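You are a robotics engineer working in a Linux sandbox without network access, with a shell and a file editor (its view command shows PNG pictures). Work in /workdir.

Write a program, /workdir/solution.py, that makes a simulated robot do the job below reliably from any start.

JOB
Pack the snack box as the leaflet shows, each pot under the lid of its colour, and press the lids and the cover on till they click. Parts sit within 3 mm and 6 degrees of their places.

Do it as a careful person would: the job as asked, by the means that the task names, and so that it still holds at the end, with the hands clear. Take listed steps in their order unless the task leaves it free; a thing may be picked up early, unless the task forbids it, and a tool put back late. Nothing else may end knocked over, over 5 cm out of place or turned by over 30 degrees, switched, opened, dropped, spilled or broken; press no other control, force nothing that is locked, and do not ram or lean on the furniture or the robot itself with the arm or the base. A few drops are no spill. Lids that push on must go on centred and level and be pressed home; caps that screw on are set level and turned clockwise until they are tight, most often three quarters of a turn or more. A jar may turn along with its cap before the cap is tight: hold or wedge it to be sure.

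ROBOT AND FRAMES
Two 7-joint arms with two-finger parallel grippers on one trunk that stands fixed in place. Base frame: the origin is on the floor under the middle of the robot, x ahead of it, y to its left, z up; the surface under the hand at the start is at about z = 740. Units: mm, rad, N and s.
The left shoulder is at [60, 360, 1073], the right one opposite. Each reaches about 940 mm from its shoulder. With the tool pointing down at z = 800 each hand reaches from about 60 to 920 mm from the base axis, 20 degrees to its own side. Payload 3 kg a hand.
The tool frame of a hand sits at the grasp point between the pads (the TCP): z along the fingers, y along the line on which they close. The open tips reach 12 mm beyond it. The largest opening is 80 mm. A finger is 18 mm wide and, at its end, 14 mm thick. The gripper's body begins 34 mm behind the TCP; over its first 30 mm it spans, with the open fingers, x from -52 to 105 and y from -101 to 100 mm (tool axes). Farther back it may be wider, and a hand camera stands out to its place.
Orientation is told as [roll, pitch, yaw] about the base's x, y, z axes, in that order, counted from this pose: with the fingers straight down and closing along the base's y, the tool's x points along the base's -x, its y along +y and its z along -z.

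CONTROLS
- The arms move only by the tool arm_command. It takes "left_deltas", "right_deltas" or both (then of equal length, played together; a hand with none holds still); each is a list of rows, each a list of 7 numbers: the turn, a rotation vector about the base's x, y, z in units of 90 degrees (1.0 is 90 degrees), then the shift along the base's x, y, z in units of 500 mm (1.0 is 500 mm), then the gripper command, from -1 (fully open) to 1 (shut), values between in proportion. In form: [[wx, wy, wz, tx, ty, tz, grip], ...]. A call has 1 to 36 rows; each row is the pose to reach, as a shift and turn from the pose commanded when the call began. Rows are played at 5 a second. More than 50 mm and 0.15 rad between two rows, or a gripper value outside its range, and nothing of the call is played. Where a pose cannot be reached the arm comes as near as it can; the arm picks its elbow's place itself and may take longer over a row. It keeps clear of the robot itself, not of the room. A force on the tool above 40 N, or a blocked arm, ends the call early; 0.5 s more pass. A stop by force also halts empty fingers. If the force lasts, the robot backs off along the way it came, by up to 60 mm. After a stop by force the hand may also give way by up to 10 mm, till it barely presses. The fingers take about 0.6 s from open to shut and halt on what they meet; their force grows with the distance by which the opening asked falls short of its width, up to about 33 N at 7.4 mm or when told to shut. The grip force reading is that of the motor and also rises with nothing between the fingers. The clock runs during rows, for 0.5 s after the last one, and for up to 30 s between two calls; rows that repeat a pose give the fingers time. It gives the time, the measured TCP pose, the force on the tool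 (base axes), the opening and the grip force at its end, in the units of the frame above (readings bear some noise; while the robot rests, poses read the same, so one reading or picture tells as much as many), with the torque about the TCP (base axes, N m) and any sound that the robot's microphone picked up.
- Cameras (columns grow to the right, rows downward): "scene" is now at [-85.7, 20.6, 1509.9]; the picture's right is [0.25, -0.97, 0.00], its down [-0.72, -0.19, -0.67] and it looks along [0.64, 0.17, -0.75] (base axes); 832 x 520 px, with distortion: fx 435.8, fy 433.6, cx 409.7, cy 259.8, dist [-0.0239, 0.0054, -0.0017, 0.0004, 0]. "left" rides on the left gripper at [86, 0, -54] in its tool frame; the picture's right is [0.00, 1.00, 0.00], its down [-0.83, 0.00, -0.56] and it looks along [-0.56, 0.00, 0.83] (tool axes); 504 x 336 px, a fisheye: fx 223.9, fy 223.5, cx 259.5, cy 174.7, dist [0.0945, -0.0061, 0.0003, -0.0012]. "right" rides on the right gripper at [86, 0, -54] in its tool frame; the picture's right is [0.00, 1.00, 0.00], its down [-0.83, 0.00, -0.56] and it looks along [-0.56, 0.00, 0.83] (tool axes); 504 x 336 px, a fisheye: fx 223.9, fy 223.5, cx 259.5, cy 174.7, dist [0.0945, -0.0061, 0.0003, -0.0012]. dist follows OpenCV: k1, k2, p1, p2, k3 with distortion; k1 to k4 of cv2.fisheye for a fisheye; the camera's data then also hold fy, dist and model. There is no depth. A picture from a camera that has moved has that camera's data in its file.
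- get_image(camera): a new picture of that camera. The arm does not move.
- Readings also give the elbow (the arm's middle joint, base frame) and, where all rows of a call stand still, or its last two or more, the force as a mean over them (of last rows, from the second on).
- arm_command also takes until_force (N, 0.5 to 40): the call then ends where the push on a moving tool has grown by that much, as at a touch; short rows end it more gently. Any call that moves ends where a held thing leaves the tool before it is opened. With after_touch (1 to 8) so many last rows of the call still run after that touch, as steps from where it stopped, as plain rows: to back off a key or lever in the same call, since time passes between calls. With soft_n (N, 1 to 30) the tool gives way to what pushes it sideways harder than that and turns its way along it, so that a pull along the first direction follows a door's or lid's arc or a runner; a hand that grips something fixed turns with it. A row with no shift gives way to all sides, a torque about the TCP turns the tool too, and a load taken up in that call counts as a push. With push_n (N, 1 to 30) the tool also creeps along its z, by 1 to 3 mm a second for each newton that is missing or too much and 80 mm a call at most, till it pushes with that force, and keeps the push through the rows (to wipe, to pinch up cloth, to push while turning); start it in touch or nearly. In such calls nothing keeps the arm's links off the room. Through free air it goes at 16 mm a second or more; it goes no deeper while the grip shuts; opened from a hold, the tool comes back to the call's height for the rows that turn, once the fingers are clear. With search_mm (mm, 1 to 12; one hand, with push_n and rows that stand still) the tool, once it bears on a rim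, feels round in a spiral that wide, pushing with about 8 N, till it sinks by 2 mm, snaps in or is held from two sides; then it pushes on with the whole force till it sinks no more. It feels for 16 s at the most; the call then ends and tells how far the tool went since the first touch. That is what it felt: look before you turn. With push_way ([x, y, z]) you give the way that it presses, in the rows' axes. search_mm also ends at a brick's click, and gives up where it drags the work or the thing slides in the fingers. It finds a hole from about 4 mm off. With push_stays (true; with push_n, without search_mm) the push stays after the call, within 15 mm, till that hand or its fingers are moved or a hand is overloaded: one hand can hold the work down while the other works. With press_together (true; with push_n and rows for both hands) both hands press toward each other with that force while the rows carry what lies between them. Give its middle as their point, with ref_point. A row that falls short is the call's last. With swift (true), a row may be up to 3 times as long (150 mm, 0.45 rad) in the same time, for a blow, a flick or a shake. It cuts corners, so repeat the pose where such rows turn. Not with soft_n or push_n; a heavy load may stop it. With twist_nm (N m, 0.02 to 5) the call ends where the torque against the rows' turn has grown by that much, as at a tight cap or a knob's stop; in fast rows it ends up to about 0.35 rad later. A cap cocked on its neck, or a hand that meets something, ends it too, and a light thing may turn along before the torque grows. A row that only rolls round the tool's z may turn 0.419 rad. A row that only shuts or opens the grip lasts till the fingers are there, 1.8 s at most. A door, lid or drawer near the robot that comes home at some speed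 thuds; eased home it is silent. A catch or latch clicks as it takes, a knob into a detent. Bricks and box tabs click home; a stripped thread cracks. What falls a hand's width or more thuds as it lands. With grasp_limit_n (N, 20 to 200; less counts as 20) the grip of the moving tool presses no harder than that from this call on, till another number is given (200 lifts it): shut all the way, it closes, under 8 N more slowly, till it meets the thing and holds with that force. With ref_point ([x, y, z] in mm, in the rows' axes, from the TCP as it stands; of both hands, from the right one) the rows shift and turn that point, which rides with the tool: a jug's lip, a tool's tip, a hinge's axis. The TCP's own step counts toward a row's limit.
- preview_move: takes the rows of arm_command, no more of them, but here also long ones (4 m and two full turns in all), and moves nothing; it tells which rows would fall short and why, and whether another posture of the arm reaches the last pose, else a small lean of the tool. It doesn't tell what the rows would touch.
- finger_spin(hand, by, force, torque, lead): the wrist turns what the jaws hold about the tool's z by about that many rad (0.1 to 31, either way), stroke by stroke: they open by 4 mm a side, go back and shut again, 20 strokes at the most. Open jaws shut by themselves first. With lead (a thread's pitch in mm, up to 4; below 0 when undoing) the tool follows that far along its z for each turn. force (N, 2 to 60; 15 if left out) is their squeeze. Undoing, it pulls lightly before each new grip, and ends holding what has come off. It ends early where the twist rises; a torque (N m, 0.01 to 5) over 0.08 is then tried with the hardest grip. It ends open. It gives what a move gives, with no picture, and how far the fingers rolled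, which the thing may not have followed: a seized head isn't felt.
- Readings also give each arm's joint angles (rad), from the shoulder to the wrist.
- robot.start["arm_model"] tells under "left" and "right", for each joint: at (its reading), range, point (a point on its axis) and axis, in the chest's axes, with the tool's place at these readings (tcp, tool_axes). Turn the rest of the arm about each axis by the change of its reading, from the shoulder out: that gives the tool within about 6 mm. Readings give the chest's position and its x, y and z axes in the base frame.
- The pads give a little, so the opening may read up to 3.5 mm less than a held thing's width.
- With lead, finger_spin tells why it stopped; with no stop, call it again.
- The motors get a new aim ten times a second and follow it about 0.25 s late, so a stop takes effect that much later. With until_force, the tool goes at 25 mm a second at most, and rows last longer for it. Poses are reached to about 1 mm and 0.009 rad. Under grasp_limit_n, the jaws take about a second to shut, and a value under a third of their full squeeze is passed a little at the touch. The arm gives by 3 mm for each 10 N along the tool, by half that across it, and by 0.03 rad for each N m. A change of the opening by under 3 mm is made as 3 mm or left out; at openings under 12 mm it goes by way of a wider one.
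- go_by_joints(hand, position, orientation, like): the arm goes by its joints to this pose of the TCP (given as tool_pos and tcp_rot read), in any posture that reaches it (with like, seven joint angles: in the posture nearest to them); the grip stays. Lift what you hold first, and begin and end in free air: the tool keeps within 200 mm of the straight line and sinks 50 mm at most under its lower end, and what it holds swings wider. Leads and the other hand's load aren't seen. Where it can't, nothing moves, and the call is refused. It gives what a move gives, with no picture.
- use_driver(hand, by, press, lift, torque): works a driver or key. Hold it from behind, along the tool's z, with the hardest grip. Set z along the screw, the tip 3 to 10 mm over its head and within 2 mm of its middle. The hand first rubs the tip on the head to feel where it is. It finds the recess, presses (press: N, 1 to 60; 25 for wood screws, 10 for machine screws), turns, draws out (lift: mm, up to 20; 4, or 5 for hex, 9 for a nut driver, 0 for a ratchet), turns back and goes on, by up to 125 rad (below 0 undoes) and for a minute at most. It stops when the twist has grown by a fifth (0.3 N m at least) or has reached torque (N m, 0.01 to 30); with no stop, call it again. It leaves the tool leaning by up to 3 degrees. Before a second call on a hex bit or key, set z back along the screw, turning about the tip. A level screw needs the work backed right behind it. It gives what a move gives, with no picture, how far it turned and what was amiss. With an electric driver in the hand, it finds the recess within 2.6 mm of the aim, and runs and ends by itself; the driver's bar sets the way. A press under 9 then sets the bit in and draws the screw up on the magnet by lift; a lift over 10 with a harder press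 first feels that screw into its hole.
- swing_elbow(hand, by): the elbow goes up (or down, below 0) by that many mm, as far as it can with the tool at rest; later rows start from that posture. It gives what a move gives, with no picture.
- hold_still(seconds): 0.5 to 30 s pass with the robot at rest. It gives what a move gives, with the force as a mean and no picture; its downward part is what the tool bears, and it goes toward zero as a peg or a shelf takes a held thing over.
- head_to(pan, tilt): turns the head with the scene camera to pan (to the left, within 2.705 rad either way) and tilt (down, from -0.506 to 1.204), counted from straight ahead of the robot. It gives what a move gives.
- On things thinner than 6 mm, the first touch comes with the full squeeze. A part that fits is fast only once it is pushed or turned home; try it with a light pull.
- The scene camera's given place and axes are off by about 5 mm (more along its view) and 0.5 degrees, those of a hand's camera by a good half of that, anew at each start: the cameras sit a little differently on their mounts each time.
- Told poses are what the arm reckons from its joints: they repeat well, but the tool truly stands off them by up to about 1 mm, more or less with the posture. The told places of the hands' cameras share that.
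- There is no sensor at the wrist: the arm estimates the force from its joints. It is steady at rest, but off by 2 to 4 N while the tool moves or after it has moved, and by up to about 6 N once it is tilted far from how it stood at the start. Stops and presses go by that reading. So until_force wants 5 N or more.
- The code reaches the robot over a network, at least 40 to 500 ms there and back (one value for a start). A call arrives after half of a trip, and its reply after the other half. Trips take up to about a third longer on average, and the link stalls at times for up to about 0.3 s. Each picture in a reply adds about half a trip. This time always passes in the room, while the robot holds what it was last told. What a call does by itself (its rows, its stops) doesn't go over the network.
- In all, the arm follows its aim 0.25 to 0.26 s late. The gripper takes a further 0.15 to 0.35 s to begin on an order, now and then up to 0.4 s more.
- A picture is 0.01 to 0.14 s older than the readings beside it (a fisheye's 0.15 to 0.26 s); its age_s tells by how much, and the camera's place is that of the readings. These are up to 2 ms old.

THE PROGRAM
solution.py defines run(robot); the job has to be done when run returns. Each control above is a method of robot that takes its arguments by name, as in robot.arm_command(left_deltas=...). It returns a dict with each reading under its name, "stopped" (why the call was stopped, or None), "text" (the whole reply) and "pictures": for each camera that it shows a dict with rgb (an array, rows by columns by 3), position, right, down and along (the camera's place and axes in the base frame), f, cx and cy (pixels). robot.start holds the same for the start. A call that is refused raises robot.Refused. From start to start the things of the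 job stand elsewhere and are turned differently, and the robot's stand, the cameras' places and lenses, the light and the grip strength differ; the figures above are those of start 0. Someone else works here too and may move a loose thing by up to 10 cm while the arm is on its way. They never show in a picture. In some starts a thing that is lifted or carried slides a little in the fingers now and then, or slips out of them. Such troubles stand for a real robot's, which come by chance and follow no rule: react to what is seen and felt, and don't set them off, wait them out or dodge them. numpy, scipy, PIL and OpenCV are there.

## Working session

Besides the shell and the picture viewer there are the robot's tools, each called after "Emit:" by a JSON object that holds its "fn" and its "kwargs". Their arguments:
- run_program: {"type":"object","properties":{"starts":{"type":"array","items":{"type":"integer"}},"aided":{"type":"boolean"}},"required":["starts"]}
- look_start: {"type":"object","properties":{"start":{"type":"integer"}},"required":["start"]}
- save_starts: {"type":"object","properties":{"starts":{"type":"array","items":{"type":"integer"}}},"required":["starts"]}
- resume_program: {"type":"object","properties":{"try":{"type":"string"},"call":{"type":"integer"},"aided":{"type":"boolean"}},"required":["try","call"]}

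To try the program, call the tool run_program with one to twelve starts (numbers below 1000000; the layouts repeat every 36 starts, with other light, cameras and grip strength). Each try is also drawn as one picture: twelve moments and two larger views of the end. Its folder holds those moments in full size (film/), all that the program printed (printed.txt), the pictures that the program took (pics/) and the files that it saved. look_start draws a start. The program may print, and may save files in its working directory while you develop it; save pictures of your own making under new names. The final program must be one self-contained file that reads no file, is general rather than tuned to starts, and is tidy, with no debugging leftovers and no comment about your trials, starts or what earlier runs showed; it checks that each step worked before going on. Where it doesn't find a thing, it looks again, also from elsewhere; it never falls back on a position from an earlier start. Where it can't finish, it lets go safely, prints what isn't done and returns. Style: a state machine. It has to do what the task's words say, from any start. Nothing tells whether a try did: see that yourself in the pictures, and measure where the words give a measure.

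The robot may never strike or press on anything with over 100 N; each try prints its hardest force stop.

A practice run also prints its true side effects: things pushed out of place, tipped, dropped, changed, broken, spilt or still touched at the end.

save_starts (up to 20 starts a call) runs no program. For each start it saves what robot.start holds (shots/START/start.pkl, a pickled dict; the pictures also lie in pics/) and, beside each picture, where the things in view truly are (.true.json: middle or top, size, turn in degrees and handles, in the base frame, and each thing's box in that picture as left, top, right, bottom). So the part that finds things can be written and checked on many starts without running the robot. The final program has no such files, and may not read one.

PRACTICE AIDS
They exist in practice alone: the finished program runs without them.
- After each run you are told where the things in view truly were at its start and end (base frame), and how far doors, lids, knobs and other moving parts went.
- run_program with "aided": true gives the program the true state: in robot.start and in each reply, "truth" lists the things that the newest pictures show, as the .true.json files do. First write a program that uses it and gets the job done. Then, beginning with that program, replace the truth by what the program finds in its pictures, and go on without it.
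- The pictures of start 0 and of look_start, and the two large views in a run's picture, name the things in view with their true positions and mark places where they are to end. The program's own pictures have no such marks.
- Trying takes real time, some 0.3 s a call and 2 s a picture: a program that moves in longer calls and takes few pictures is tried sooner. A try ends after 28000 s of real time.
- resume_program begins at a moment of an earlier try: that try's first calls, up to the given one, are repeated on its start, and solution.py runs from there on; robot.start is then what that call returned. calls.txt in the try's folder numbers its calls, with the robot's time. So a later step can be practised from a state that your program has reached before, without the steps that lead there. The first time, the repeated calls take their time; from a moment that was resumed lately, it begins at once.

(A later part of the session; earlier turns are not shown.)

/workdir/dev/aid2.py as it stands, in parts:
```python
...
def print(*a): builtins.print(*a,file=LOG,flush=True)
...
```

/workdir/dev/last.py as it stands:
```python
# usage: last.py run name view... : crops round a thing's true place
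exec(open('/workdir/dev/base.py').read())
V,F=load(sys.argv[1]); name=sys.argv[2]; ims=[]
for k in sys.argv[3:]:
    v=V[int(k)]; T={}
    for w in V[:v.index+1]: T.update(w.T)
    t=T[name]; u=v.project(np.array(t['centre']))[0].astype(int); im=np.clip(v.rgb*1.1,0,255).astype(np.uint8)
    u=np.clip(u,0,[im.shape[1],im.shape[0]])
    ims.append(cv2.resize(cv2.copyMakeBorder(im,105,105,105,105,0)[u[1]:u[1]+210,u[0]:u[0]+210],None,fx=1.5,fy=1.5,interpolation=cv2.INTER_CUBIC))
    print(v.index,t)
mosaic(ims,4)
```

Emit:
{"fn": "run_program", "kwargs": {"starts": [2,6,14,16,19,22], "aided": true}}

```text
start 2: the program ran to its end; ended at 2164 s after 921 calls; force stops 0; side effects: none; picture: runs/031_start2/film.png
truly, at the start (base frame, mm): teal snack box middle [489.0, 33.0, 757.0], turned -154.0 degrees; white divider middle [680.0, 67.0, 759.0], turned -103.0 degrees; yellow divider middle [723.0, 57.0, 759.0], turned -103.0 degrees; ice pack middle [782.0, 398.0, 763.0], turned -171.0 degrees; green toddler spoon middle [772.0, 176.0, 746.0], turned 64.0 degrees; orange toddler fork middle [713.0, 436.0, 746.0], turned 4.0 degrees; red snack pot middle [474.0, -235.0, 762.0], turned 170.0 degrees; green snack pot middle [643.0, -384.0, 762.0], turned -165.0 degrees; yellow snack pot middle [843.0, -284.0, 762.0], turned 42.0 degrees; purple snack pot middle [558.0, -238.0, 762.0], turned 5.0 degrees; red pot lid middle [641.0, -267.0, 745.0], turned -153.0 degrees; green pot lid middle [756.0, -64.0, 745.0], turned -140.0 degrees; yellow pot lid middle [726.0, -160.0, 745.0], turned -154.0 degrees; purple pot lid middle [490.0, -327.0, 745.0], turned -45.0 degrees; snack box cover middle [534.0, 300.0, 776.0], turned -135.0 degrees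; small drainer middle [701.0, 62.0, 746.0], turned -103.0 degrees
truly, at the end (base frame, mm): teal snack box middle [496.0, 37.0, 757.0], turned -153.0 degrees; white divider middle [540.0, 59.0, 759.0], turned -153.0 degrees; yellow divider middle [540.0, 59.0, 759.0], turned -63.0 degrees; ice pack middle [469.0, 23.0, 767.0], turned -153.0 degrees; green toddler spoon middle [440.0, 8.0, 774.0], turned -153.0 degrees; orange toddler fork middle [411.0, -7.0, 774.0], turned -153.0 degrees; red snack pot middle [583.0, 46.0, 766.0], turned 135.0 degrees; green snack pot middle [523.0, 16.0, 766.0], turned -147.0 degrees; yellow snack pot middle [554.0, 101.0, 766.0], turned 104.0 degrees; purple snack pot middle [495.0, 73.0, 766.0], turned 9.0 degrees; red pot lid middle [583.0, 46.0, 786.0], turned -135.0 degrees; green pot lid middle [523.0, 16.0, 786.0], turned -42.0 degrees; yellow pot lid middle [554.0, 101.0, 786.0], turned -143.0 degrees; purple pot lid middle [495.0, 73.0, 786.0], turned 24.0 degrees; snack box cover middle [496.0, 37.0, 795.0], turned -153.0 degrees
The box is packed and closed.

start 6: the program ran to its end; ended at 231 s after 98 calls; force stops 0; side effects: none; picture: runs/031_start6/film.png
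truly, at the start (base frame, mm): teal snack box middle [488.0, 22.0, 757.0], turned -98.0 degrees; white divider middle [654.0, 3.0, 759.0], turned -85.0 degrees; yellow divider middle [697.0, 7.0, 759.0], turned -85.0 degrees; ice pack middle [727.0, 232.0, 763.0], turned 100.0 degrees; green toddler spoon middle [667.0, 330.0, 746.0], turned -23.0 degrees; orange toddler fork middle [657.0, 109.0, 746.0], turned 95.0 degrees; red snack pot middle [535.0, -181.0, 762.0], turned -155.0 degrees; green snack pot middle [356.0, -253.0, 762.0], turned 1.0 degrees; yellow snack pot middle [571.0, -322.0, 762.0], turned -166.0 degrees; purple snack pot middle [661.0, -168.0, 762.0], turned -31.0 degrees; red pot lid middle [680.0, -355.0, 745.0], turned 103.0 degrees; green pot lid middle [789.0, -100.0, 745.0], turned 147.0 degrees; yellow pot lid middle [824.0, -298.0, 745.0], turned -40.0 degrees; purple pot lid middle [437.0, -273.0, 745.0], turned -94.0 degrees; snack box cover middle [480.0, 326.0, 776.0], turned -43.0 degrees; small drainer middle [676.0, 5.0, 746.0], turned -85.0 degrees
truly, at the end (base frame, mm): teal snack box middle [488.0, 22.0, 757.0], turned -98.0 degrees; white divider middle [656.0, -3.0, 755.0], turned -80.0 degrees; yellow divider middle [698.0, 7.0, 759.0], turned -85.0 degrees; ice pack middle [727.0, 232.0, 763.0], turned 100.0 degrees; green toddler spoon middle [667.0, 330.0, 746.0], turned -23.0 degrees; orange toddler fork middle [657.0, 109.0, 746.0], turned 95.0 degrees; red snack pot middle [535.0, -181.0, 762.0], turned -155.0 degrees; green snack pot middle [356.0, -253.0, 762.0], turned 1.0 degrees; yellow snack pot middle [571.0, -322.0, 762.0], turned -166.0 degrees; purple snack pot middle [661.0, -168.0, 762.0],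 turned -31.0 degrees; red pot lid middle [680.0, -355.0, 745.0], turned 103.0 degrees; green pot lid middle [789.0, -100.0, 745.0], turned 147.0 degrees; yellow pot lid middle [824.0, -298.0, 745.0], turned -40.0 degrees; purple pot lid middle [437.0, -273.0, 745.0], turned -94.0 degrees; snack box cover middle [480.0, 326.0, 776.0], turned -43.0 degrees
Giving up: the white divider can't be found
Not in place: white divider, yellow divider, ice pack, spoon, fork, red pot, green pot, yellow pot, purple pot, red lid, green lid, yellow lid, purple lid, cover

start 14: the program ran to its end; ended at 727 s after 274 calls; force stops 0; side effects: none; picture: runs/031_start14/film.png
truly, at the start (base frame, mm): teal snack box middle [468.0, -35.0, 757.0], turned -170.0 degrees; white divider middle [652.0, -125.0, 759.0], turned -68.0 degrees; yellow divider middle [693.0, -109.0, 759.0], turned -68.0 degrees; ice pack middle [735.0, 108.0, 763.0], turned 80.0 degrees; green toddler spoon middle [826.0, 223.0, 746.0], turned -12.0 degrees; orange toddler fork middle [791.0, 365.0, 746.0], turned -178.0 degrees; red snack pot middle [562.0, -187.0, 762.0], turned 70.0 degrees; green snack pot middle [689.0, 17.0, 762.0], turned 119.0 degrees; yellow snack pot middle [784.0, -43.0, 762.0], turned -153.0 degrees; purple snack pot middle [719.0, -474.0, 762.0], turned -136.0 degrees; red pot lid middle [812.0, -141.0, 745.0], turned -99.0 degrees; green pot lid middle [716.0, -267.0, 745.0], turned 85.0 degrees; yellow pot lid middle [828.0, -390.0, 745.0], turned -65.0 degrees; purple pot lid middle [699.0, -350.0, 745.0], turned 173.0 degrees; snack box cover middle [522.0, 160.0, 776.0], turned 12.0 degrees
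truly, at the end (base frame, mm): teal snack box middle [468.0, -35.0, 757.0], turned -170.0 degrees; white divider middle [620.0, 32.0, 744.0], turned -71.0 degrees; yellow divider middle [704.0, -11.0, 759.0], turned -78.0 degrees; ice pack middle [735.0, 108.0, 763.0], turned 80.0 degrees; green toddler spoon middle [826.0, 223.0, 746.0], turned -12.0 degrees; orange toddler fork middle [791.0, 365.0, 746.0], turned -178.0 degrees; red snack pot middle [562.0, -187.0, 762.0], turned 70.0 degrees; green snack pot middle [682.0, 71.0, 762.0], turned 136.0 degrees; yellow snack pot middle [784.0, -43.0, 762.0], turned -153.0 degrees; purple snack pot middle [719.0, -474.0, 762.0], turned -136.0 degrees; red pot lid middle [812.0, -141.0, 745.0], turned -99.0 degrees; green pot lid middle [716.0, -267.0, 745.0], turned 85.0 degrees; yellow pot lid middle [828.0, -390.0, 745.0], turned -65.0 degrees; purple pot lid middle [699.0, -350.0, 745.0], turned 173.0 degrees; snack box cover middle [556.0, 217.0, 776.0], turned 12.0 degrees
Giving up: the white divider can't be found
Not in place: white divider, yellow divider, ice pack, spoon, fork, red pot, green pot, yellow pot, purple pot, red lid, green lid, yellow lid, purple lid, cover

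start 16: the program ran to its end; ended at 1626 s after 765 calls; force stops 0; side effects: none; picture: runs/031_start16/film.png
truly, at the start (base frame, mm): teal snack box middle [446.0, 47.0, 757.0], turned -42.0 degrees; white divider middle [708.0, 141.0, 759.0], turned -64.0 degrees; yellow divider middle [748.0, 160.0, 759.0], turned -64.0 degrees; ice pack middle [674.0, 331.0, 763.0], turned 66.0 degrees; green toddler spoon middle [677.0, 513.0, 746.0], turned 6.0 degrees; orange toddler fork middle [795.0, 446.0, 746.0], turned 179.0 degrees; red snack pot middle [669.0, -11.0, 762.0], turned 137.0 degrees; green snack pot middle [350.0, -150.0, 762.0], turned -1.0 degrees; yellow snack pot middle [413.0, -254.0, 762.0], turned -53.0 degrees; purple snack pot middle [751.0, -221.0, 762.0], turned -86.0 degrees; red pot lid middle [727.0, -336.0, 745.0], turned 113.0 degrees; green pot lid middle [554.0, -211.0, 745.0], turned -29.0 degrees; yellow pot lid middle [723.0, -129.0, 745.0], turned 151.0 degrees; purple pot lid middle [605.0, -310.0, 745.0], turned -163.0 degrees; snack box cover middle [522.0, 403.0, 776.0], turned -92.0 degrees; small drainer middle [728.0, 150.0, 746.0], turned -64.0 degrees
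truly, at the end (base frame, mm): teal snack box middle [447.0, 48.0, 757.0], turned -42.0 degrees; white divider middle [410.0, 81.0, 759.0], turned -42.0 degrees; yellow divider middle [410.0, 81.0, 759.0], turned -132.0 degrees; ice pack middle [470.0, 26.0, 767.0], turned -42.0 degrees; green toddler spoon middle [494.0, 6.0, 774.0], turned -42.0 degrees; orange toddler fork middle [519.0, -15.0, 774.0], turned -42.0 degrees; red snack pot middle [407.0, 125.0, 766.0], turned 119.0 degrees; green snack pot middle [455.0, 82.0, 766.0], turned -123.0 degrees; yellow snack pot middle [366.0, 80.0, 766.0], turned -170.0 degrees; purple snack pot middle [413.0, 37.0, 766.0], turned 38.0 degrees; red pot lid middle [407.0, 125.0, 786.0], turned 162.0 degrees; green pot lid middle [455.0, 82.0, 786.0], turned 11.0 degrees; yellow pot lid middle [366.0, 80.0, 786.0], turned 176.0 degrees; purple pot lid middle [413.0, 37.0, 786.0], turned -115.0 degrees; snack box cover middle [447.0, 48.0, 795.0], turned -42.0 degrees
The box is packed and closed.

start 19: the program ran to its end; ended at 2134 s after 918 calls; force stops 0; side effects: none; picture: runs/031_start19/film.png
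truly, at the start (base frame, mm): teal snack box middle [534.0, 47.0, 757.0], turned 124.0 degrees; white divider middle [743.0, 20.0, 759.0], turned -78.0 degrees; yellow divider middle [786.0, 30.0, 759.0], turned -78.0 degrees; ice pack middle [743.0, 195.0, 763.0], turned 109.0 degrees; green toddler spoon middle [652.0, 327.0, 746.0], turned -3.0 degrees; orange toddler fork middle [862.0, 434.0, 746.0], turned -63.0 degrees; red snack pot middle [429.0, -237.0, 762.0], turned 71.0 degrees; green snack pot middle [456.0, -151.0, 762.0], turned 71.0 degrees; yellow snack pot middle [615.0, -244.0, 762.0], turned 131.0 degrees; purple snack pot middle [717.0, -201.0, 762.0], turned -27.0 degrees; red pot lid middle [629.0, -430.0, 745.0], turned 132.0 degrees; green pot lid middle [726.0, -111.0, 745.0], turned 106.0 degrees; yellow pot lid middle [591.0, -147.0, 745.0], turned 34.0 degrees; purple pot lid middle [623.0, -334.0, 745.0], turned 1.0 degrees; snack box cover middle [462.0, 376.0, 776.0], turned -57.0 degrees; small drainer middle [764.0, 25.0, 746.0], turned -78.0 degrees
truly, at the end (base frame, mm): teal snack box middle [532.0, 41.0, 757.0], turned 124.0 degrees; white divider middle [559.0, 1.0, 759.0], turned -56.0 degrees; yellow divider middle [559.0, 1.0, 759.0], turned 34.0 degrees; ice pack middle [515.0, 67.0, 767.0], turned -56.0 degrees; green toddler spoon middle [496.0, 94.0, 774.0], turned 124.0 degrees; orange toddler fork middle [477.0, 120.0, 774.0], turned 124.0 degrees; red snack pot middle [553.0, -44.0, 766.0], turned 104.0 degrees; green snack pot middle [515.0, 11.0, 766.0], turned 89.0 degrees; yellow snack pot middle [603.0, -8.0, 766.0], turned 74.0 degrees; purple snack pot middle [568.0, 47.0, 766.0], turned 75.0 degrees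; red pot lid middle [553.0, -44.0, 786.0], turned 166.0 degrees; green pot lid middle [515.0, 11.0, 786.0], turned 86.0 degrees; yellow pot lid middle [603.0, -8.0, 786.0], turned 53.0 degrees; purple pot lid middle [568.0, 47.0, 786.0], turned 141.0 degrees; snack box cover middle [532.0, 41.0, 795.0], turned -56.0 degrees
The box is packed and closed.

start 22: the program ran to its end; ended at 2409 s after 928 calls; force stops 0; side effects: none; picture: runs/031_start22/film.png
truly, at the start (base frame, mm): teal snack box middle [448.0, 168.0, 757.0], turned 81.0 degrees; white divider middle [631.0, 270.0, 759.0], turned -76.0 degrees; yellow divider middle [674.0, 280.0, 759.0], turned -76.0 degrees; ice pack middle [702.0, 416.0, 763.0], turned 175.0 degrees; green toddler spoon middle [811.0, 419.0, 746.0], turned 1.0 degrees; orange toddler fork middle [769.0, 555.0, 746.0], turned -141.0 degrees; red snack pot middle [519.0, -25.0, 762.0], turned -4.0 degrees; green snack pot middle [522.0, -158.0, 762.0], turned 29.0 degrees; yellow snack pot middle [611.0, -31.0, 762.0], turned 92.0 degrees; purple snack pot middle [839.0, -186.0, 762.0], turned 110.0 degrees; red pot lid middle [754.0, 97.0, 745.0], turned 160.0 degrees; green pot lid middle [628.0, 77.0, 745.0], turned -139.0 degrees; yellow pot lid middle [743.0, -76.0, 745.0], turned -5.0 degrees; purple pot lid middle [579.0, -262.0, 745.0], turned -116.0 degrees; snack box cover middle [483.0, 483.0, 776.0], turned 94.0 degrees; small drainer middle [652.0, 275.0, 746.0], turned -76.0 degrees
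truly, at the end (base frame, mm): teal snack box middle [453.0, 164.0, 757.0], turned 80.0 degrees; white divider middle [444.0, 117.0, 759.0], turned -100.0 degrees; yellow divider middle [444.0, 116.0, 759.0], turned -10.0 degrees; ice pack middle [457.0, 195.0, 767.0], turned -100.0 degrees; green toddler spoon middle [466.0, 227.0, 774.0], turned 80.0 degrees; orange toddler fork middle [468.0, 259.0, 774.0], turned -99.0 degrees; red snack pot middle [408.0, 89.0, 766.0], turned 26.0 degrees; green snack pot middle [420.0, 154.0, 766.0], turned 59.0 degrees; yellow snack pot middle [469.0, 80.0, 766.0], turned 156.0 degrees; purple snack pot middle [482.0, 142.0, 766.0], turned 6.0 degrees; red pot lid middle [408.0, 89.0, 786.0], turned 173.0 degrees; green pot lid middle [420.0, 154.0, 788.0], turned 158.0 degrees; yellow pot lid middle [469.0, 80.0, 786.0], turned 61.0 degrees; purple pot lid middle [482.0, 142.0, 786.0], turned -53.0 degrees; snack box cover middle [453.0, 164.0, 795.0], turned 80.0 degrees; small drainer middle [652.0, 275.0, 746.0], turned -76.0 degrees
The box is packed and closed.
```

```bash
cd /workdir; python3 dev/sum.py 031
```

```text
031_start14 
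  wd: sur unw PAr 0 DROP rec fin DRrlean14 unw dra -9 fin PAl 12 12 fin unw PAllean7 6 6 fin PArlean30 11 11 fin PAl 12 12 fin PAllean15 5 5 fin DRr dra -3 fin loc- unw PArlean15 6 6 fin loc- unw loc- loc- fin real 555 cpu 121
031_start16 
  wd: sur PAl -0 DROP rec fin PAl -0 ins 0 0 0.10 
  yd: see PAl 0 DROP rec fin loc+6/6 loc+6/6 PAllean6 -0 ins 31 16 1 1 0.17 
  ip: see PAl -0 DROP rec fin loc+0/0 loc+1/0 PAllean1 -0 ins 0 0.25 
  spo: see PAl 0 DROP rec fin loc+0/0 loc+0/0 see PAl -0 ins 0 0.18 
  for: PAl -0 DROP rec fin loc+0/0 loc+0/0 see PAl 0 ins -0 0.41 
  rp: PAl 0 DROP rec fin loc+85/86 loc+85/86 see unw PAr 0 han unw sta -0 fin loc+ PAr 0 ins 0 0.19 
  gp: PAr 0 DROP rec fin loc+85/86 loc+85/86 see PAr -0 han unw sta 1 fin loc+ PAr 1 ins 0 0.35 
  yp: PAr 0 DROP rec fin loc+85/86 loc+85/86 see PAr -0 han unw sta unw -3 fin loc+ PAr fin loc+ PAr -1 ins 1 0.35 
  gl: PAr 0 DROP rec fin loc+0/0 loc+0/0 see FEr fee 1 PAr 0 ins 1 pre 2 snap@17.7 0.20 
  cov: see PAl unw -0 DROP rec fin loc+0/0 loc+0/0 see PAl 0 ins 1 pre 2 snap@21.5 0.29 
  Non: fin real 1207 cpu 71
031_start19 
  wd: sur PAl 0 DROP rec fin PAllean18 -1 ins 21 -1 -1 0.07 
  yd: see PAllean15 0 DROP rec fin loc+90/90 loc+89/90 see PAllean15 -0 han unw ins 29 22 19 15 0 -0 0.21 
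  ip: PAl 1 DROP rec fin loc+6/6 loc+6/6 PAllean6 unw 0 ins 1 0.28 
  for: PAl 0 DROP rec fin loc+90/90 loc+90/90 see PAllean30 0 han sta unw -0 fin loc+ PAl -0 ins 5 0.44 
  gp: PAr -0 DROP rec fin loc+0/0 loc+0/0 see PAr 0 ins -0 0.53 
  yp: PAr 0 DROP rec fin loc+180/180 loc+180/180 see PAr -0 han sta -1 fin loc+ PAr -0 ins 0 0.20 
  pp: PAr 1 ins 0 1.00 
  rl: PAr 0 ins 2 pre 3 snap@17.8 BAD 0.76 PAr 1 nud 0 BAD 0.74 PArlean1 -0 nud 0 0.33 
  gl: PAr -0 DROP rec fin loc+0/0 loc+0/0 see FEr fee 1 PAr -0 ins 3 pre 3 snap@17.9 BAD 0.87 PAl -0 nud 0 0.16 
  yl: PAr 0 DROP rec fin loc+0/0 loc+0/0 see FEr fee 1 PAr 0 ins 2 pre 3 snap@15.9 BAD 0.66 PAr 0 nud -0 0.21 
  pl: PAr 0 DROP rec fin loc+0/0 loc+0/0 see FEr fee 1 PAr -0 ins 2 pre 3 snap@15.9 BAD 1.01 PAllean1 unw 0 nud 0 BAD 0.72 PAl 0 nud 0 0.53 
  cov: see PAl 0 DROP rec fin loc+22/22 loc+22/22 PAllean22 0 sta -1 fin loc+ see INSPECT fork False misfit 3.31 true [5.6 0.6 -18.0] yaw 0 tilt 21 
  for: PAllean20 -0 ins 5 BAD 0.73 PAl -0 ins 0 0.66 
  Non: fin real 1564 cpu 94
031_start2 
  wd: sur PAl 0 DROP rec fin DRl dra 3 fin PAr 0 han unw unw ins 22 20 -0 -0 0.05 
  yd: see PAl -0 DROP rec fin loc+88/89 loc+89/89 PArlean6 -0 han unw ins 33 19 18 18 18 34 19 18 6 2 0.23 
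  ip: see PAl -0 DROP rec fin loc+6/6 loc+6/6 PAllean6 0 ins -0 0.23 
  spo: see PAl 0 DROP rec fin loc+0/0 loc+2/0 see PAllean2 0 ins 4 0.22 
  for: PAl unw 6 5 fin loc+ PAl 0 DROP rec fin loc+0/0 loc+0/0 see PAl -0 ins 0 0.17 
  rp: PAr -0 DROP rec fin loc+85/86 loc+85/86 see PAr 0 han unw sta 0 fin loc+ PAr 0 ins 0 0.53 
  rl: PAr 0 DROP rec fin loc+0/0 loc+0/0 see FEr fee 1 PAr -0 ins 2 pre 2 snap@17.3 unw BAD 0.73 PAl 0 nud -0 0.38 
  gl: PAr 0 DROP rec fin loc+0/0 loc+0/0 see FEr fee 1 PAr -1 ins 1 pre 2 snap@19.2 0.56 
  yl: PAr -0 DROP rec fin loc+0/0 loc+0/0 see FEr fee 0 PAr 0 ins 2 pre 2 snap@14.4 BAD 0.61 PAllean1 0 nud 1 0.34 
  pl: PAr 0 DROP rec fin loc+2/2 loc+4/2 FEr fee -1 PArlean4 -0 ins 4 pre 2 snap@17.6 0.40 
  cov: see see PAl fin loc+ PAl 0 DROP rec fin loc+23/23 loc+23/23 PAllean23 0 sta 4 fin unw loc+ see INSPECT fork False misfit 0.86 true [-3.4 1.2 0.0] yaw 0 tilt 0 
  Non: fin real 1577 cpu 97
031_start22 
  wd: sur PAl -0 DROP rec fin PAl 0 ins -0 -0 0.06 
  yd: see PAl 0 DROP rec fin loc+94/94 unw loc+93/94 see PAllean20 0 han unw ins 31 10 10 10 10 27 26 26 26 26 13 10 8 8 19 19 19 10 4 3 BAD 4.90 PAllean8 -0 ins 28 13 -2 -2 0.08 
  ip: PAl 0 DROP rec fin loc+0/0 loc+0/0 see PAl -1 ins 20 0 0.34 
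  spo: PAl fin loc+ STllean41 1 sta 1 fin loc+ PAl -0 DROP rec fin loc+0/0 loc+1/0 see PAllean1 0 ins 0 unw 0.45 
  for: PAl -0 DROP rec fin loc+0/180 unw loc+0/180 see PAl -0 ins 0 0.42 
  rp: PAr 0 DROP rec fin loc+0/0 loc+0/0 unw see unw PAl 0 ins 0 0.43 
  gp: PAr -0 DROP rec fin loc+0/0 loc+0/0 see PAr -0 ins 1 0.73 
  yp: PAr 0 ins 2 1.07 
  pp: PAr 0 DROP rec fin loc+180/180 loc+180/180 see PArlean41 unw -0 han sta unw -1 fin loc+ PAl -0 ins 1 0.61 
  rl: PAl 0 DROP rec fin loc+0/0 loc+0/0 see FEl fee 0 PAl 0 ins 3 pre 3 snap@22.3 0.16 
  gl: PAl -0 ins 2 pre snap@1.2 2 0.35 
  yl: PAr 0 DROP rec fin loc+0/0 loc+0/0 see FEr fee 1 PAr 0 ins 3 pre 3 snap@19.2 BAD 0.80 PAllean1 0 nud 1 BAD 1.02 PAl 0 nud 0 0.50 
  pl: PAr -0 DROP rec fin loc+0/0 loc+0/0 see FEr fee 1 PAl 0 ins 2 pre 2 snap@13.6 0.53 
  cov: see PAl 0 DROP rec fin loc+9/10 unw loc+9/10 see PAllean9 -0 ins 2 pre 2 snap@21.4 0.38 
  Non: fin real 1699 cpu 81
031_start6 
  wd: sur PAl 0 DROP rec fin loc- loc- unw loc- fin real 181 cpu 42
```

```bash
cd /workdir; awk '/^INSERT red lid/{c++} c>=1' runs/031_start22/log.txt | sed -n '8,22p;32,66p' | grep -v "^NEXT\|^PLAN" | cut -c1-175; grep "INSPECT green lid\|snap" runs/031_start22/log.txt | cut -c1-170
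```

```text
    #662 l 17 d [0.0 -0.1 -23.9] -> [407.4 90.6 796.7] F [0.9 -1.7 1.2] w 54.6 J [1.2 0.3 -0.5] STOP row 12 the force on the tool changed b 
  LOW 2.6
    #663 l 4 d [-0.9 -0.7 1.5] -> [406.6 90.4 797.5] F [0.6 0.1 -0.7] w 54.6 J [1.2 0.3 -0.5]  
    #664 l 7 d [0.0 0.0 0.0] -> [406.5 90.4 797.4] F [0.3 -0.7 -0.5] w 60.6 J [1.2 0.3 -0.5]  
    #665 l 7 d [0.0 0.0 40.0] -> [405.9 90.6 837.6] F [1.3 -1.4 -1.8] w 60.6 J [1.3 0.2 -0.6]  
PRESS red lid left #665 t1762
    #666 l 7 d [0.0 0.0 0.0] -> [406.0 90.5 837.6] F [1.4 -1.5 -1.7] w 0.0 J [1.3 0.2 -0.6]  
    #667 l 5 d [0.2 -0.7 -25.6] -> [406.2 89.7 812.1] F [1.9 -0.8 1.0] w 0.0 J [1.3 0.3 -0.5]  
    #668 l 10 d [0.1 -0.0 -15.0] -> [407.1 89.7 804.8] F [0.3 -2.0 0.6] w 0.0 J [1.2 0.3 -0.5] STOP row 7  the force on the tool changed b 
  LOW 2.7
    #669 l 3 d [-0.8 0.3 -2.5] -> [406.6 89.6 804.6] F [0.6 -2.8 7.4] w 0.0 J [1.2 0.3 -0.5]  
    #670 l 3 d [-0.5 0.4 -2.5] -> [406.6 89.5 804.4] F [0.2 -2.4 12.7] w 0.0 J [1.2 0.3 -0.5]  
    #671 l 3 d [-0.5 0.4 -2.5] -> [406.7 89.5 804.2] F [0.6 -3.1 17.9] w 0.0 J [1.2 0.3 -0.5]  
    #672 l 3 d [-0.6 0.4 -2.5] -> [406.5 89.6 803.1] F [2.0 -0.2 22.3] w 0.0 J [1.2 0.3 -0.5]  {'heard': 'snap'}
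    #673 l 11 d [2.7 -1.8 51.0] -> [406.6 89.4 845.6] F [0.9 0.6 -1.9] w 0.0 J [1.3 0.2 -0.6]  
  pick PACK left c1 lean0 slack157 open78 [-0.0 0.0 14.0]
APPROACH green lid left #677 t1786
    #678 l 13 d [220.3 -13.4 -36.4] -> [627.2 75.8 813.7] F [2.2 -1.4 0.0] w 77.1 J [1.0 0.7 -0.5]  
   fit green lid v[197] s0.97 n148 moved [0.1 1.3 0.0] err [-0.7 0.3 -0.2] tilt 0/0 
GRASP green lid left #679 t1791
    #680 l 3 d [0.1 1.3 -9.9] -> [627.8 77.3 803.8] F [0.8 -1.9 -0.9] w 77.1 J [0.9 0.7 -0.5]  
    #681 l 12 d [-0.1 -0.0 -50.0] -> [626.9 77.2 753.8] F [0.7 -1.4 0.1] w 77.1 J [0.9 0.8 -0.4]  
  LOW -0.0
   fit green lid v[198] s0.96 n137 moved [-0.3 0.1 0.1] err [-1.0 0.3 -0.1] tilt 0/0 
    #683 l 3 d [-0.2 0.1 0.1] -> [626.9 77.2 753.8] F [0.6 -1.3 0.2] w 77.1 J [0.9 0.8 -0.4]  
    #684 l 7 d [0.0 0.0 0.0] -> [626.9 77.2 753.8] F [0.7 -1.4 0.2] w 54.6 J [0.9 0.8 -0.4]  
    #685 l 6 d [0.0 0.0 20.0] -> [627.3 77.7 773.4] F [1.8 -0.9 -2.7] w 54.6 J [0.9 0.8 -0.5]  
CARRY green lid left #685 t1804
    #686 l 16 d [-207.9 78.5 70.4] -> [419.4 155.6 844.2] F [1.1 0.1 -0.6] w 54.6 J [1.0 0.1 -0.5]  
INSERT green lid left #686 t1808
   fit green lid v[199] s0.96 n139 moved [-0.1 0.4 0.2] err [0.4 0.9 0.7] tilt 0/1 
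   fit green lid v[199] s0.91 n153 moved [0.2 0.6 0.7] err [0.7 1.2 1.2] tilt 0/1 
   fit green lid v[199] s0.98 n141 moved [-0.3 0.3 0.3] err [0.3 0.9 0.8] tilt 1/1 
   fit box v[199] s0.81 n125 moved [0.1 -0.4 0.0] err [0.6 -0.6 -0.6] yaw -0.4 tilt 0/0 
   fit green pot v[199] s0.85 n65 moved [-0.0 1.0 -0.0] err [0.3 0.5 -0.8] tilt 0/0 
    #688 l 6 d [0.0 0.3 -33.2] -> [418.9 156.3 811.2] F [0.8 -0.2 -0.8] w 54.6 J [1.0 0.2 -0.4]  
    #689 l 18 d [0.1 -0.0 -24.1] -> [419.5 156.0 796.1] F [0.7 -1.8 0.5] w 54.6 J [0.9 0.3 -0.3] STOP row 12 the force on the tool changed b 
  LOW 2.1
    #690 l 5 d [-0.2 -2.5 1.5] -> [419.1 154.0 797.2] F [2.3 -0.3 -1.1] w 54.6 J [0.9 0.3 -0.3]  
    #691 l 7 d [0.0 0.0 0.0] -> [419.1 154.0 797.2] F [0.9 0.2 -0.6] w 60.6 J [0.9 0.3 -0.3]  
    #692 l 7 d [0.0 0.0 40.0] -> [419.1 153.6 837.4] F [1.3 -1.2 -1.7] w 60.6 J [1.0 0.1 -0.4]  
PRESS green lid left #692 t1822
    #693 l 7 d [0.0 0.0 0.0] -> [419.1 153.6 837.3] F [1.3 -1.3 -1.8] w 0.0 J [1.0 0.1 -0.4]  
    #694 l 5 d [-0.1 0.4 -24.9] -> [418.9 154.0 812.4] F [1.3 -1.3 0.2] w 0.0 J [0.9 0.2 -0.4]  
    #695 l 10 d [0.0 0.0 -15.0] -> [419.2 153.7 804.7] F [1.0 1.2 1.2] w 0.0 J [0.9 0.2 -0.3] STOP row 7  the force on the tool changed b {'heard': 'snap'}
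  LOW 2.3
    #696 l 10 d [0.0 0.0 40.0] -> [419.0 154.0 844.5] F [1.0 -0.7 -3.3] w 0.0 J [1.0 0.1 -0.4]  
CHECK green lid left #696 t1834
    #697 l 5 d [-0.1 0.2 5.8] -> [418.9 153.7 849.9] F [1.9 -1.1 -0.9] w 0.0 J [1.0 0.1 -0.4]  
    #699 l 15 d [-0.1 -0.2 0.1] -> [418.8 154.0 850.2] F [0.7 -0.6 -0.2] w 0.0 J [1.0 0.1 -0.5]  
    #672 l 3 d [-0.6 0.4 -2.5] -> [406.5 89.6 803.1] F [2.0 -0.2 22.3] w 0.0 J [1.2 0.3 -0.5]  {'heard': 'snap'}
    #695 l 10 d [0.0 0.0 -15.0] -> [419.2 153.7 804.7] F [1.0 1.2 1.2] w 0.0 J [0.9 0.2 -0.3] STOP row 7  the force on the tool changed b {'heard': 'snap'}
  INSPECT green lid True misfit 0.52 true [-0.4 -1.4 1.0] yaw 0 tilt 0
    #760 r 3 d [-0.3 -0.5 -2.5] -> [468.1 79.2 803.5] F [-0.4 1.9 19.2] w 0.0 J [0.1 0.7 0.7]  {'heard': 'snap'}
  INSPECT green lid True misfit 0.51 true [-0.4 -1.4 1.0] yaw 0 tilt 0
    #858 l 3 d [-0.5 0.2 -2.5] -> [479.8 144.6 803.1] F [2.3 0.9 13.6] w 0.0 J [0.2 0.3 0.3]  {'heard': 'snap'}
  INSPECT green lid True misfit 0.48 true [-0.4 -1.4 1.0] yaw 0 tilt 0
  INSPECT green lid True misfit 0.59 true [-0.4 -1.4 1.0] yaw 0 tilt 0
    #922 l 3 d [-0.5 0.4 -2.5] -> [450.5 164.1 842.9] F [-0.5 -0.2 21.4] w 0.0 J [0.5 0.1 -0.1]  {'heard': 'snap'}
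```

```bash
cd /workdir; sed -n '693,697p' runs/031_start22/calls.txt; cat > solution.py <<'EOF'
def run(robot):
    def go(dz):
        r = robot.arm_command(left_deltas=[[0, 0, 0, 0, 0, dz / 500, 1]] * 3)
        print(r["left_tool_pos"], r["left_contact_force"], r.get("heard"), r["stopped"])
    print(robot.start["left_tool_pos"], robot.start.get("heard"), robot.start["text"][-300:])
    for _ in range(6):
        go(-2.5)
    go(45)
    r = robot.get_image(camera="left")
    print([(t["name"], t["centre"], t["foot_top_z"]) for t in r["truth"] if "lid" in t["name"]])
EOF
```

```text
693 1825.9 s arm_command
694 1828.0 s arm_command
695 1830.5 s arm_command
696 1833.5 s arm_command
697 1835.4 s arm_command
```

Emit:
{"fn": "resume_program", "kwargs": {"try": "031_start22", "call": 695, "aided": true}}

```text
start 22: the program ran to its end; ended at 1843 s after 8 calls; force stops 1, the hardest at 41 N; side effects: none; picture: runs/032_start22/film.png
truly, at the start (base frame, mm): teal snack box middle [448.0, 168.0, 757.0], turned 81.0 degrees; white divider middle [631.0, 270.0, 759.0], turned -76.0 degrees; yellow divider middle [674.0, 280.0, 759.0], turned -76.0 degrees; ice pack middle [702.0, 416.0, 763.0], turned 175.0 degrees; green toddler spoon middle [811.0, 419.0, 746.0], turned 1.0 degrees; orange toddler fork middle [769.0, 555.0, 746.0], turned -141.0 degrees; red snack pot middle [519.0, -25.0, 762.0], turned -4.0 degrees; green snack pot middle [522.0, -158.0, 762.0], turned 29.0 degrees; yellow snack pot middle [611.0, -31.0, 762.0], turned 92.0 degrees; purple snack pot middle [839.0, -186.0, 762.0], turned 110.0 degrees; red pot lid middle [754.0, 97.0, 745.0], turned 160.0 degrees; green pot lid middle [628.0, 77.0, 745.0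], turned -139.0 degrees; yellow pot lid middle [743.0, -76.0, 745.0], turned -5.0 degrees; purple pot lid middle [579.0, -262.0, 745.0], turned -116.0 degrees; snack box cover middle [483.0, 483.0, 776.0], turned 94.0 degrees; small drainer middle [652.0, 275.0, 746.0], turned -76.0 degrees
truly, at the end (base frame, mm): teal snack box middle [453.0, 165.0, 757.0], turned 80.0 degrees; white divider middle [444.0, 117.0, 759.0], turned -100.0 degrees; yellow divider middle [444.0, 117.0, 759.0], turned -10.0 degrees; ice pack middle [457.0, 195.0, 767.0], turned -100.0 degrees; green toddler spoon middle [462.0, 227.0, 774.0], turned 80.0 degrees; orange toddler fork middle [468.0, 259.0, 774.0], turned -99.0 degrees; red snack pot middle [409.0, 89.0, 766.0], turned 26.0 degrees; green snack pot middle [423.0, 152.0, 766.0], turned 60.0 degrees; yellow snack pot middle [466.0, 81.0, 766.0], turned 156.0 degrees; purple snack pot middle [482.0, 143.0, 766.0], turned 6.0 degrees; red pot lid middle [409.0, 89.0, 786.0], turned 173.0 degrees; green pot lid middle [423.0, 152.0, 788.0], turned 159.0 degrees; yellow pot lid middle [743.0, -76.0, 745.0], turned -5.0 degrees; purple pot lid middle [579.0, -262.0, 745.0], turned -116.0 degrees; snack box cover middle [483.0, 483.0, 776.0], turned 94.0 degrees; small drainer middle [652.0, 275.0, 746.0], turned -76.0 degrees
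[418.9, 153.8, 804.6] snap [0.1, 0.1, 1073.1]
chest axes: [[1.0, 0.0, 0.0001], [0.0, 1.0, -0.0001], [-0.0001, 0.0001, 1.0]]
head pan, tilt: [0.283, 0.871]
heard: snap
stopped in row 7 (left hand): the force on the tool changed by as much as was asked; the commanded pose now lies on the row's line, as far along as the tool got
[419.1, 153.6, 804.5] [-0.3, 1.7, 7.9] None None
[419.7, 153.3, 804.4] [-1.8, 2.3, 13.7] None None
[420.0, 153.0, 804.3] [-0.7, 1.5, 18.9] None None
[420.4, 152.5, 804.2] [-2.4, 2.9, 27.4] None None
[421.0, 152.4, 804.1] [-3.0, 1.7, 32.4] None None
[421.9, 151.1, 804.6] [-3.2, 3.3, 13.3] None stopped in row 2 (left hand): the force on the tool passed its limit at 41 N (the readings are from after the stop); the commanded pose is now the measured one
[421.9, 152.4, 848.8] [2.7, -1.7, -2.8] None None
[('red pot lid', [409.0, 89.0, 786.0], [781.0, 792.0]), ('green pot lid', [423.0, 152.0, 788.0], [782.0, 793.0]), ('yellow pot lid', [743.0, -76.0, 745.0], [740.0, 750.0]), ('purple pot lid', [579.0, -262.0, 745.0], [740.0, 750.0])]
```

```bash
cd /workdir; sed -n '/DROP/,$p' runs/031_start6/log.txt | grep -v "^    #" | cut -c1-210; echo; sed -n '/DROP/,$p' runs/031_start14/log.txt | grep -v "^    #\|^PLAN\|^APPR\|^GRASP\|^FIND\|fit white divider.*moved \[-\?0\.[0-9] -\?0" | cut -c1-230 | head -70; python3 dev/last.py 031_start6 "white divider" 25 26 27 30 | cut -c1-170 | head -1; cp v/a.png v/b.png;  python3 dev/last.py 031_start14 "white divider" 25 27 30 36 | cut -c1-170; python3 -c "
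import cv2,numpy as np;cv2.imwrite('v/a.png',np.vstack([cv2.imread('v/b.png'),cv2.imread('v/a.png')]))"
```

```text
  DROP at 2/11
RECOVER white divider left #53 t114
FIND white divider left #55 t119
   locate yellow divider True  [0.79 0.80 0.80 0.66 0.41] err [-0.4 -1.3 -0.1] yaw 0.2 tilt 0/0 0s
   fit white divider v[25, 27, 26] s0.00 n218 moved [0.0 0.0 0.0] err [84.9 12.7 3.9] yaw -4.8 tilt 0/90 
   fit white divider v[25, 27, 26] s0.23 n103 moved [1.1 -2.3 0.0] err [-0.6 2.5 3.9] yaw -4.5 tilt 0/90 
   locate white divider False tumbled [0.04 0.05 0.03 0.01 0.04 0.05 0.03 0.04 0.01 0.02 0.00 0.00 0.00 0.00 0.00 0.00 0.01 0.00 0.03 0.00 0.00]  2s
   locate yellow divider True  [0.80 0.83 0.45 0.58 0.44] err [-0.3 -0.2 -0.0] yaw 0.3 tilt 0/0 0s
   fit white divider v[34, 25, 30, 27] s0.00 n270 moved [0.0 0.0 0.0] err [85.0 13.8 4.0] yaw -4.7 tilt 0/90 
   fit white divider v[34, 25, 27, 30] s0.05 n129 moved [0.0 0.0 -0.0] err [-1.6 5.8 4.0] yaw -4.4 tilt 0/90 
   locate white divider False tumbled [0.29 0.14 0.29 0.32 0.16 0.37 0.32 0.33 0.28 0.32 0.33 0.16 0.15 0.17 0.16 0.39 0.27 0.43 0.34 0.38 0.00]  11s
  UNWIND
   locate yellow divider True  [0.78 0.80 0.51 0.42 0.53] err [-0.3 0.5 0.1] yaw 0.4 tilt 0/0 1s
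   fit white divider v[34, 25, 38, 30] s0.00 n257 moved [0.0 0.0 0.0] err [85.0 14.6 4.1] yaw -4.6 tilt 0/90 
   fit white divider v[34, 25, 38, 27] s0.03 n126 moved [0.3 -0.1 -0.0] err [-1.4 6.4 4.0] yaw -4.7 tilt 0/90 
   locate white divider False tumbled [0.33 0.32 0.26 0.32 0.31 0.34 0.28 0.32 0.27 0.00 0.33 0.27 0.32 0.34 0.29 0.41 0.38 0.45 0.30 0.00 0.00]  18s
FINISH white divider left #97 t210
real 181 cpu 42

  DROP at 9/20
RECOVER white divider right #57 t134
   locate yellow divider True  [0.80 0.80 0.80 0.38 0.39] err [1.1 0.6 0.0] yaw -0.6 tilt 0/0 0s
   locate white divider True tumbled [0.35 0.36 0.36 0.33 0.49 0.50 0.49 0.49 0.36 0.35 0.61 0.58 0.58 0.57 0.83 0.80 0.82 0.59 0.79 0.62 0.00] err [0.4 -0.1 2.0] yaw -0.1 tilt 67/66 2s
   locate white divider True tumbled [0.16 0.16 0.16 0.16 0.40 0.39 0.39 0.37 0.09 0.09 0.72 0.57 0.57 0.61 0.81 0.84 0.84 0.80 0.80 0.80 0.84 0.00] err [0.5 -0.2 1.0] yaw -0.0 tilt 66/66 4s
  pick DRAG right c2 lean14 slack207 open0 [-3.8 16.4 36.2]
  UNWIND
DRAG white divider right #75 t183
  LOW -9.1
   locate yellow divider True  [0.53 0.52 0.52 0.41 0.39] err [0.4 1.6 0.0] yaw -0.3 tilt 0/0 0s
   fit white divider v[32, 33, 34] s0.10 n94 moved [1.4 0.3 -0.0] err [44.5 -36.4 15.0] yaw -8.7 tilt 0/85 
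   locate white divider True tumbled [0.57 0.08 0.58 0.07 0.62 0.43 0.61 0.43 0.43 0.43 0.61 0.60 0.61 0.61 0.64 0.58 0.62 0.60 0.60 0.61 0.00] err [0.6 1.0 -1.7] yaw 0.1 tilt 90/85 4s
   locate white divider True tumbled [0.61 0.66 0.59 0.65 0.07 0.42 0.06 0.05 0.40 0.39] err [0.5 0.7 -1.6] yaw 0.1 tilt 90/85 1s
  pick PASS left c30 lean0 slack93 open38 [34.0 -10.9 15.0]
   fit white divider v[38] s0.79 n121 moved [0.5 -1.2 0.0] err [1.0 -0.5 -1.6] yaw 0.1 tilt 90/85 
  LOW 11.9
  LOW 11.9
  UNWIND
   locate yellow divider True  [0.64 0.64 0.43 0.64 0.64] err [0.8 1.4 0.1] yaw 0.3 tilt 0/0 0s
   locate white divider True tumbled [0.16 0.17 0.16 0.18 0.16 0.18 0.57 0.16 0.63 0.17 0.62 0.68 0.63 0.62 0.69 0.62 0.49 0.48 0.69 0.68 0.00] err [2.0 -0.6 -1.6] yaw 0.5 tilt 90/85 3s
   locate white divider True tumbled [0.12 0.24 0.13 0.55 0.13 0.64 0.13 0.21 0.08 0.63 0.67 0.65 0.66 0.77 0.77 0.66 0.77 0.32 0.31 0.07 0.77 0.00] err [0.7 -0.3 1.6] yaw 0.4 tilt 83/85 4s
  pick PASS left c31 lean7 slack95 open38 [48.0 -10.9 15.0]
  LOW 5.6
  LOW 5.5
   locate yellow divider True  [0.64 0.64 0.40 0.36 0.64] err [0.9 1.4 0.1] yaw 0.2 tilt 0/0 0s
   locate white divider True tumbled [0.15 0.16 0.16 0.16 0.16 0.16 0.63 0.63 0.20 0.16 0.51 0.63 0.69 0.62 0.62 0.69 0.08 0.69 0.48 0.09 0.00] err [1.7 -0.7 -1.6] yaw 0.5 tilt 90/85 4s
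   locate white divider True tumbled [0.13 0.13 0.13 0.54 0.23 0.65 0.14 0.09 0.64 0.05] err [2.0 -0.4 -1.6] yaw 0.4 tilt 90/85 1s
  pick PASS right c34 lean30 slack129 open38 [17.7 -13.8 15.0]
   fit white divider v[52] s0.81 n129 moved [-1.4 -0.5 0.1] err [0.7 -1.0 -1.5] yaw 0.0 tilt 90/85 
  LOW 11.2
  LOW 11.3
   locate yellow divider True  [0.63 0.62 0.62 0.63 0.32] err [1.1 1.3 0.0] yaw -0.5 tilt 0/0 0s
   locate white divider True tumbled [0.59 0.59 0.08 0.63 0.43 0.08 0.09 0.64 0.59 0.08 0.61 0.64 0.60 0.60 0.59 0.64 0.61 0.60 0.64 0.62 0.00] err [1.4 -0.8 -1.7] yaw 0.2 tilt 90/85 3s
   locate white divider True tumbled [0.42 0.61 0.06 0.66 0.63 0.36 0.41 0.70 0.07 0.39] err [0.8 -0.1 -1.6] yaw 0.0 tilt 90/85 1s
  pick PASS left c35 lean0 slack92 open38 [-34.0 11.0 15.0]
  LOW 11.5
  LOW 11.5
   locate yellow divider True  [0.65 0.66 0.41 0.37 0.38] err [1.2 1.1 0.1] yaw 0.5 tilt 0/0 0s
   locate white divider True tumbled [0.17 0.17 0.17 0.16 0.17 0.15 0.56 0.16 0.15 0.06 0.63 0.63 0.63 0.68 0.69 0.69 0.09 0.62 0.07 0.63 0.00] err [1.0 -0.5 2.2] yaw 0.4 tilt 86/85 4s
   locate white divider True tumbled [0.14 0.14 0.55 0.12 0.25 0.65 0.09 0.13 0.08 0.63 0.64 0.76 0.64 0.66 0.66 0.76 0.30 0.30 0.29 0.76 0.76 0.00] err [0.9 -0.4 1.3] yaw 0.4 tilt 84/85 5s
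  pick PASS left c38 lean15 slack49 open44 [48.9 -12.9 15.0]
  LOW 5.2
  LOW 5.2
   locate yellow divider True  [0.65 0.65 0.43 0.37 0.65] err [1.1 1.1 0.1] yaw 0.2 tilt 0/0 0s
   fit white divider v[67, 69, 68] s0.09 n92 moved [0.8 -1.1 0.0] err [44.8 -38.6 15.1] yaw -8.0 tilt 0/85 
   locate white divider True tumbled [0.17 0.15 0.16 0.16 0.17 0.16 0.56 0.16 0.63 0.16 0.64 0.64 0.62 0.69 0.69 0.63 0.69 0.64 0.50 0.08 0.00] err [2.1 -0.8 -1.6] yaw 0.4 tilt 90/85 3s
   locate white divider True tumbled [0.25 0.54 0.13 0.13 0.64 0.21 0.13 0.15 0.23 0.63 0.76 0.65 0.64 0.30 0.65 0.76 0.65 0.31 0.24 0.76 0.76 0.00] err [0.9 -0.6 1.6] yaw 0.4 tilt 83/85 4s
  pick DRAG right c1 lean0 slack127 open0 [0.2 -16.5 16.9]
   fit white divider v[73] s0.76 n122 moved [-1.3 -0.2 -0.0] err [-0.4 -0.8 1.6] yaw -0.1 tilt 83/85 
DRAG white divider right #189 t488
  LOW -3.4
   locate yellow divider True  [0.51 0.53 0.63 0.39 0.63] err [0.3 1.0 0.0] yaw -0.6 tilt 0/0 0s
   fit white divider v[76, 75, 74] s0.06 n94 moved [1.5 0.0 -0.0] err [43.2 -50.7 15.0] yaw -8.0 tilt 0/84 
   locate white divider False tumbled [0.11 0.13 0.13 0.11 0.16 0.12 0.11 0.13 0.13 0.12 0.15 0.15 0.14 0.13 0.15 0.16 0.15 0.15 0.15 0.33 0.00]  4s
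  UNWIND
   locate yellow divider True  [0.66 0.67 0.52 0.65 0.66] err [1.0 0.8 -0.0] yaw -0.6 tilt 0/0 1s
   fit white divider v[76, 79, 75, 74] s0.06 n125 moved [1.0 -1.1 -0.0] err [43.4 -51.9 14.9] yaw -7.8 tilt 0/84 
   locate white divider True tumbled [0.14 0.13 0.14 0.13 0.14 0.12 0.12 0.13 0.12 0.12 0.15 0.15 0.15 0.15 0.33 0.16 0.63 0.63 0.63 0.66 0.00] err [0.2 -0.2 2.2] yaw 0.2 tilt 86/84 12s
   locate white divider True tumbled [0.07 0.63 0.09 0.56 0.63 0.07 0.55 0.28 0.15 0.09 0.77 0.66 0.75 0.34 0.10 0.11 0.23 0.65 0.08 0.09 0.76 0.00] err [0.5 -0.2 1.6] yaw 0.7 tilt 84/84 4s
  pick PASS right c31 lean15 slack137 open35 [-0.9 12.9 15.0]
   fit white divider v[88] s0.65 n113 moved [-1.0 0.1 -0.1] err [-0.4 -0.2 1.6] yaw 0.3 tilt 84/84 
  LOW 5.8
  LOW 5.6
   locate yellow divider True  [0.55 0.57 0.56 0.56 0.37] err [0.5 1.3 0.1] yaw -0.8 tilt 0/0 0s
   fit white divider v[89, 90, 91] s0.06 n88 moved [1.4 0.3 -0.0] err [43.2 -49.8 15.1] yaw -8.2 tilt 0/84 
   locate white divider False tumbled [0.14 0.13 0.14 0.13 0.13 0.14 0.11 0.11 0.12 0.12 0.15 0.15 0.17 0.14 0.18 0.15 0.16 0.14 0.14 0.12 0.00]  4s
  UNWIND
   locate yellow divider True  [0.70 0.70 0.52 0.64 0.70] err [1.2 0.9 -0.0] yaw -0.8 tilt 0/0 1s
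   locate white divider False tumbled [0.13 0.13 0.13 0.14 0.11 0.12 0.14 0.13 0.14 0.32 0.32 0.14 0.15 0.14 0.15 0.15 0.15 0.34 0.15 0.15 0.00]  10s
   locate yellow divider True  [0.68 0.41 0.44 0.66 0.68] err [0.9 1.1 0.0] yaw -0.9 tilt 0/0 1s
25 {'name': 'white divider', 'centre': [656.0, -3.0, 755.0], 'size': [127.0, 4.0, 30.0], 'yaw': -80.0, 'tilt': 90, 'foot_top_z': [753.0, 757.0]}
25 {'name': 'white divider', 'centre': [611.0, -89.0, 748.0], 'size': [127.0, 4.0, 30.0], 'yaw': -100.0, 'tilt': 66, 'foot_top_z': [740.0, 756.0]}
27 {'name': 'white divider', 'centre': [611.0, -89.0, 748.0], 'size': [127.0, 4.0, 30.0], 'yaw': -100.0, 'tilt': 66, 'foot_top_z': [740.0, 756.0]}
30 {'name': 'white divider', 'centre': [611.0, -89.0, 748.0], 'size': [127.0, 4.0, 30.0], 'yaw': -100.0, 'tilt': 66, 'foot_top_z': [740.0, 756.0]}
36 {'name': 'white divider', 'centre': [624.0, -5.0, 744.0], 'size': [127.0, 4.0, 30.0], 'yaw': -68.0, 'tilt': 85, 'foot_top_z': [740.0, 748.0]}
```

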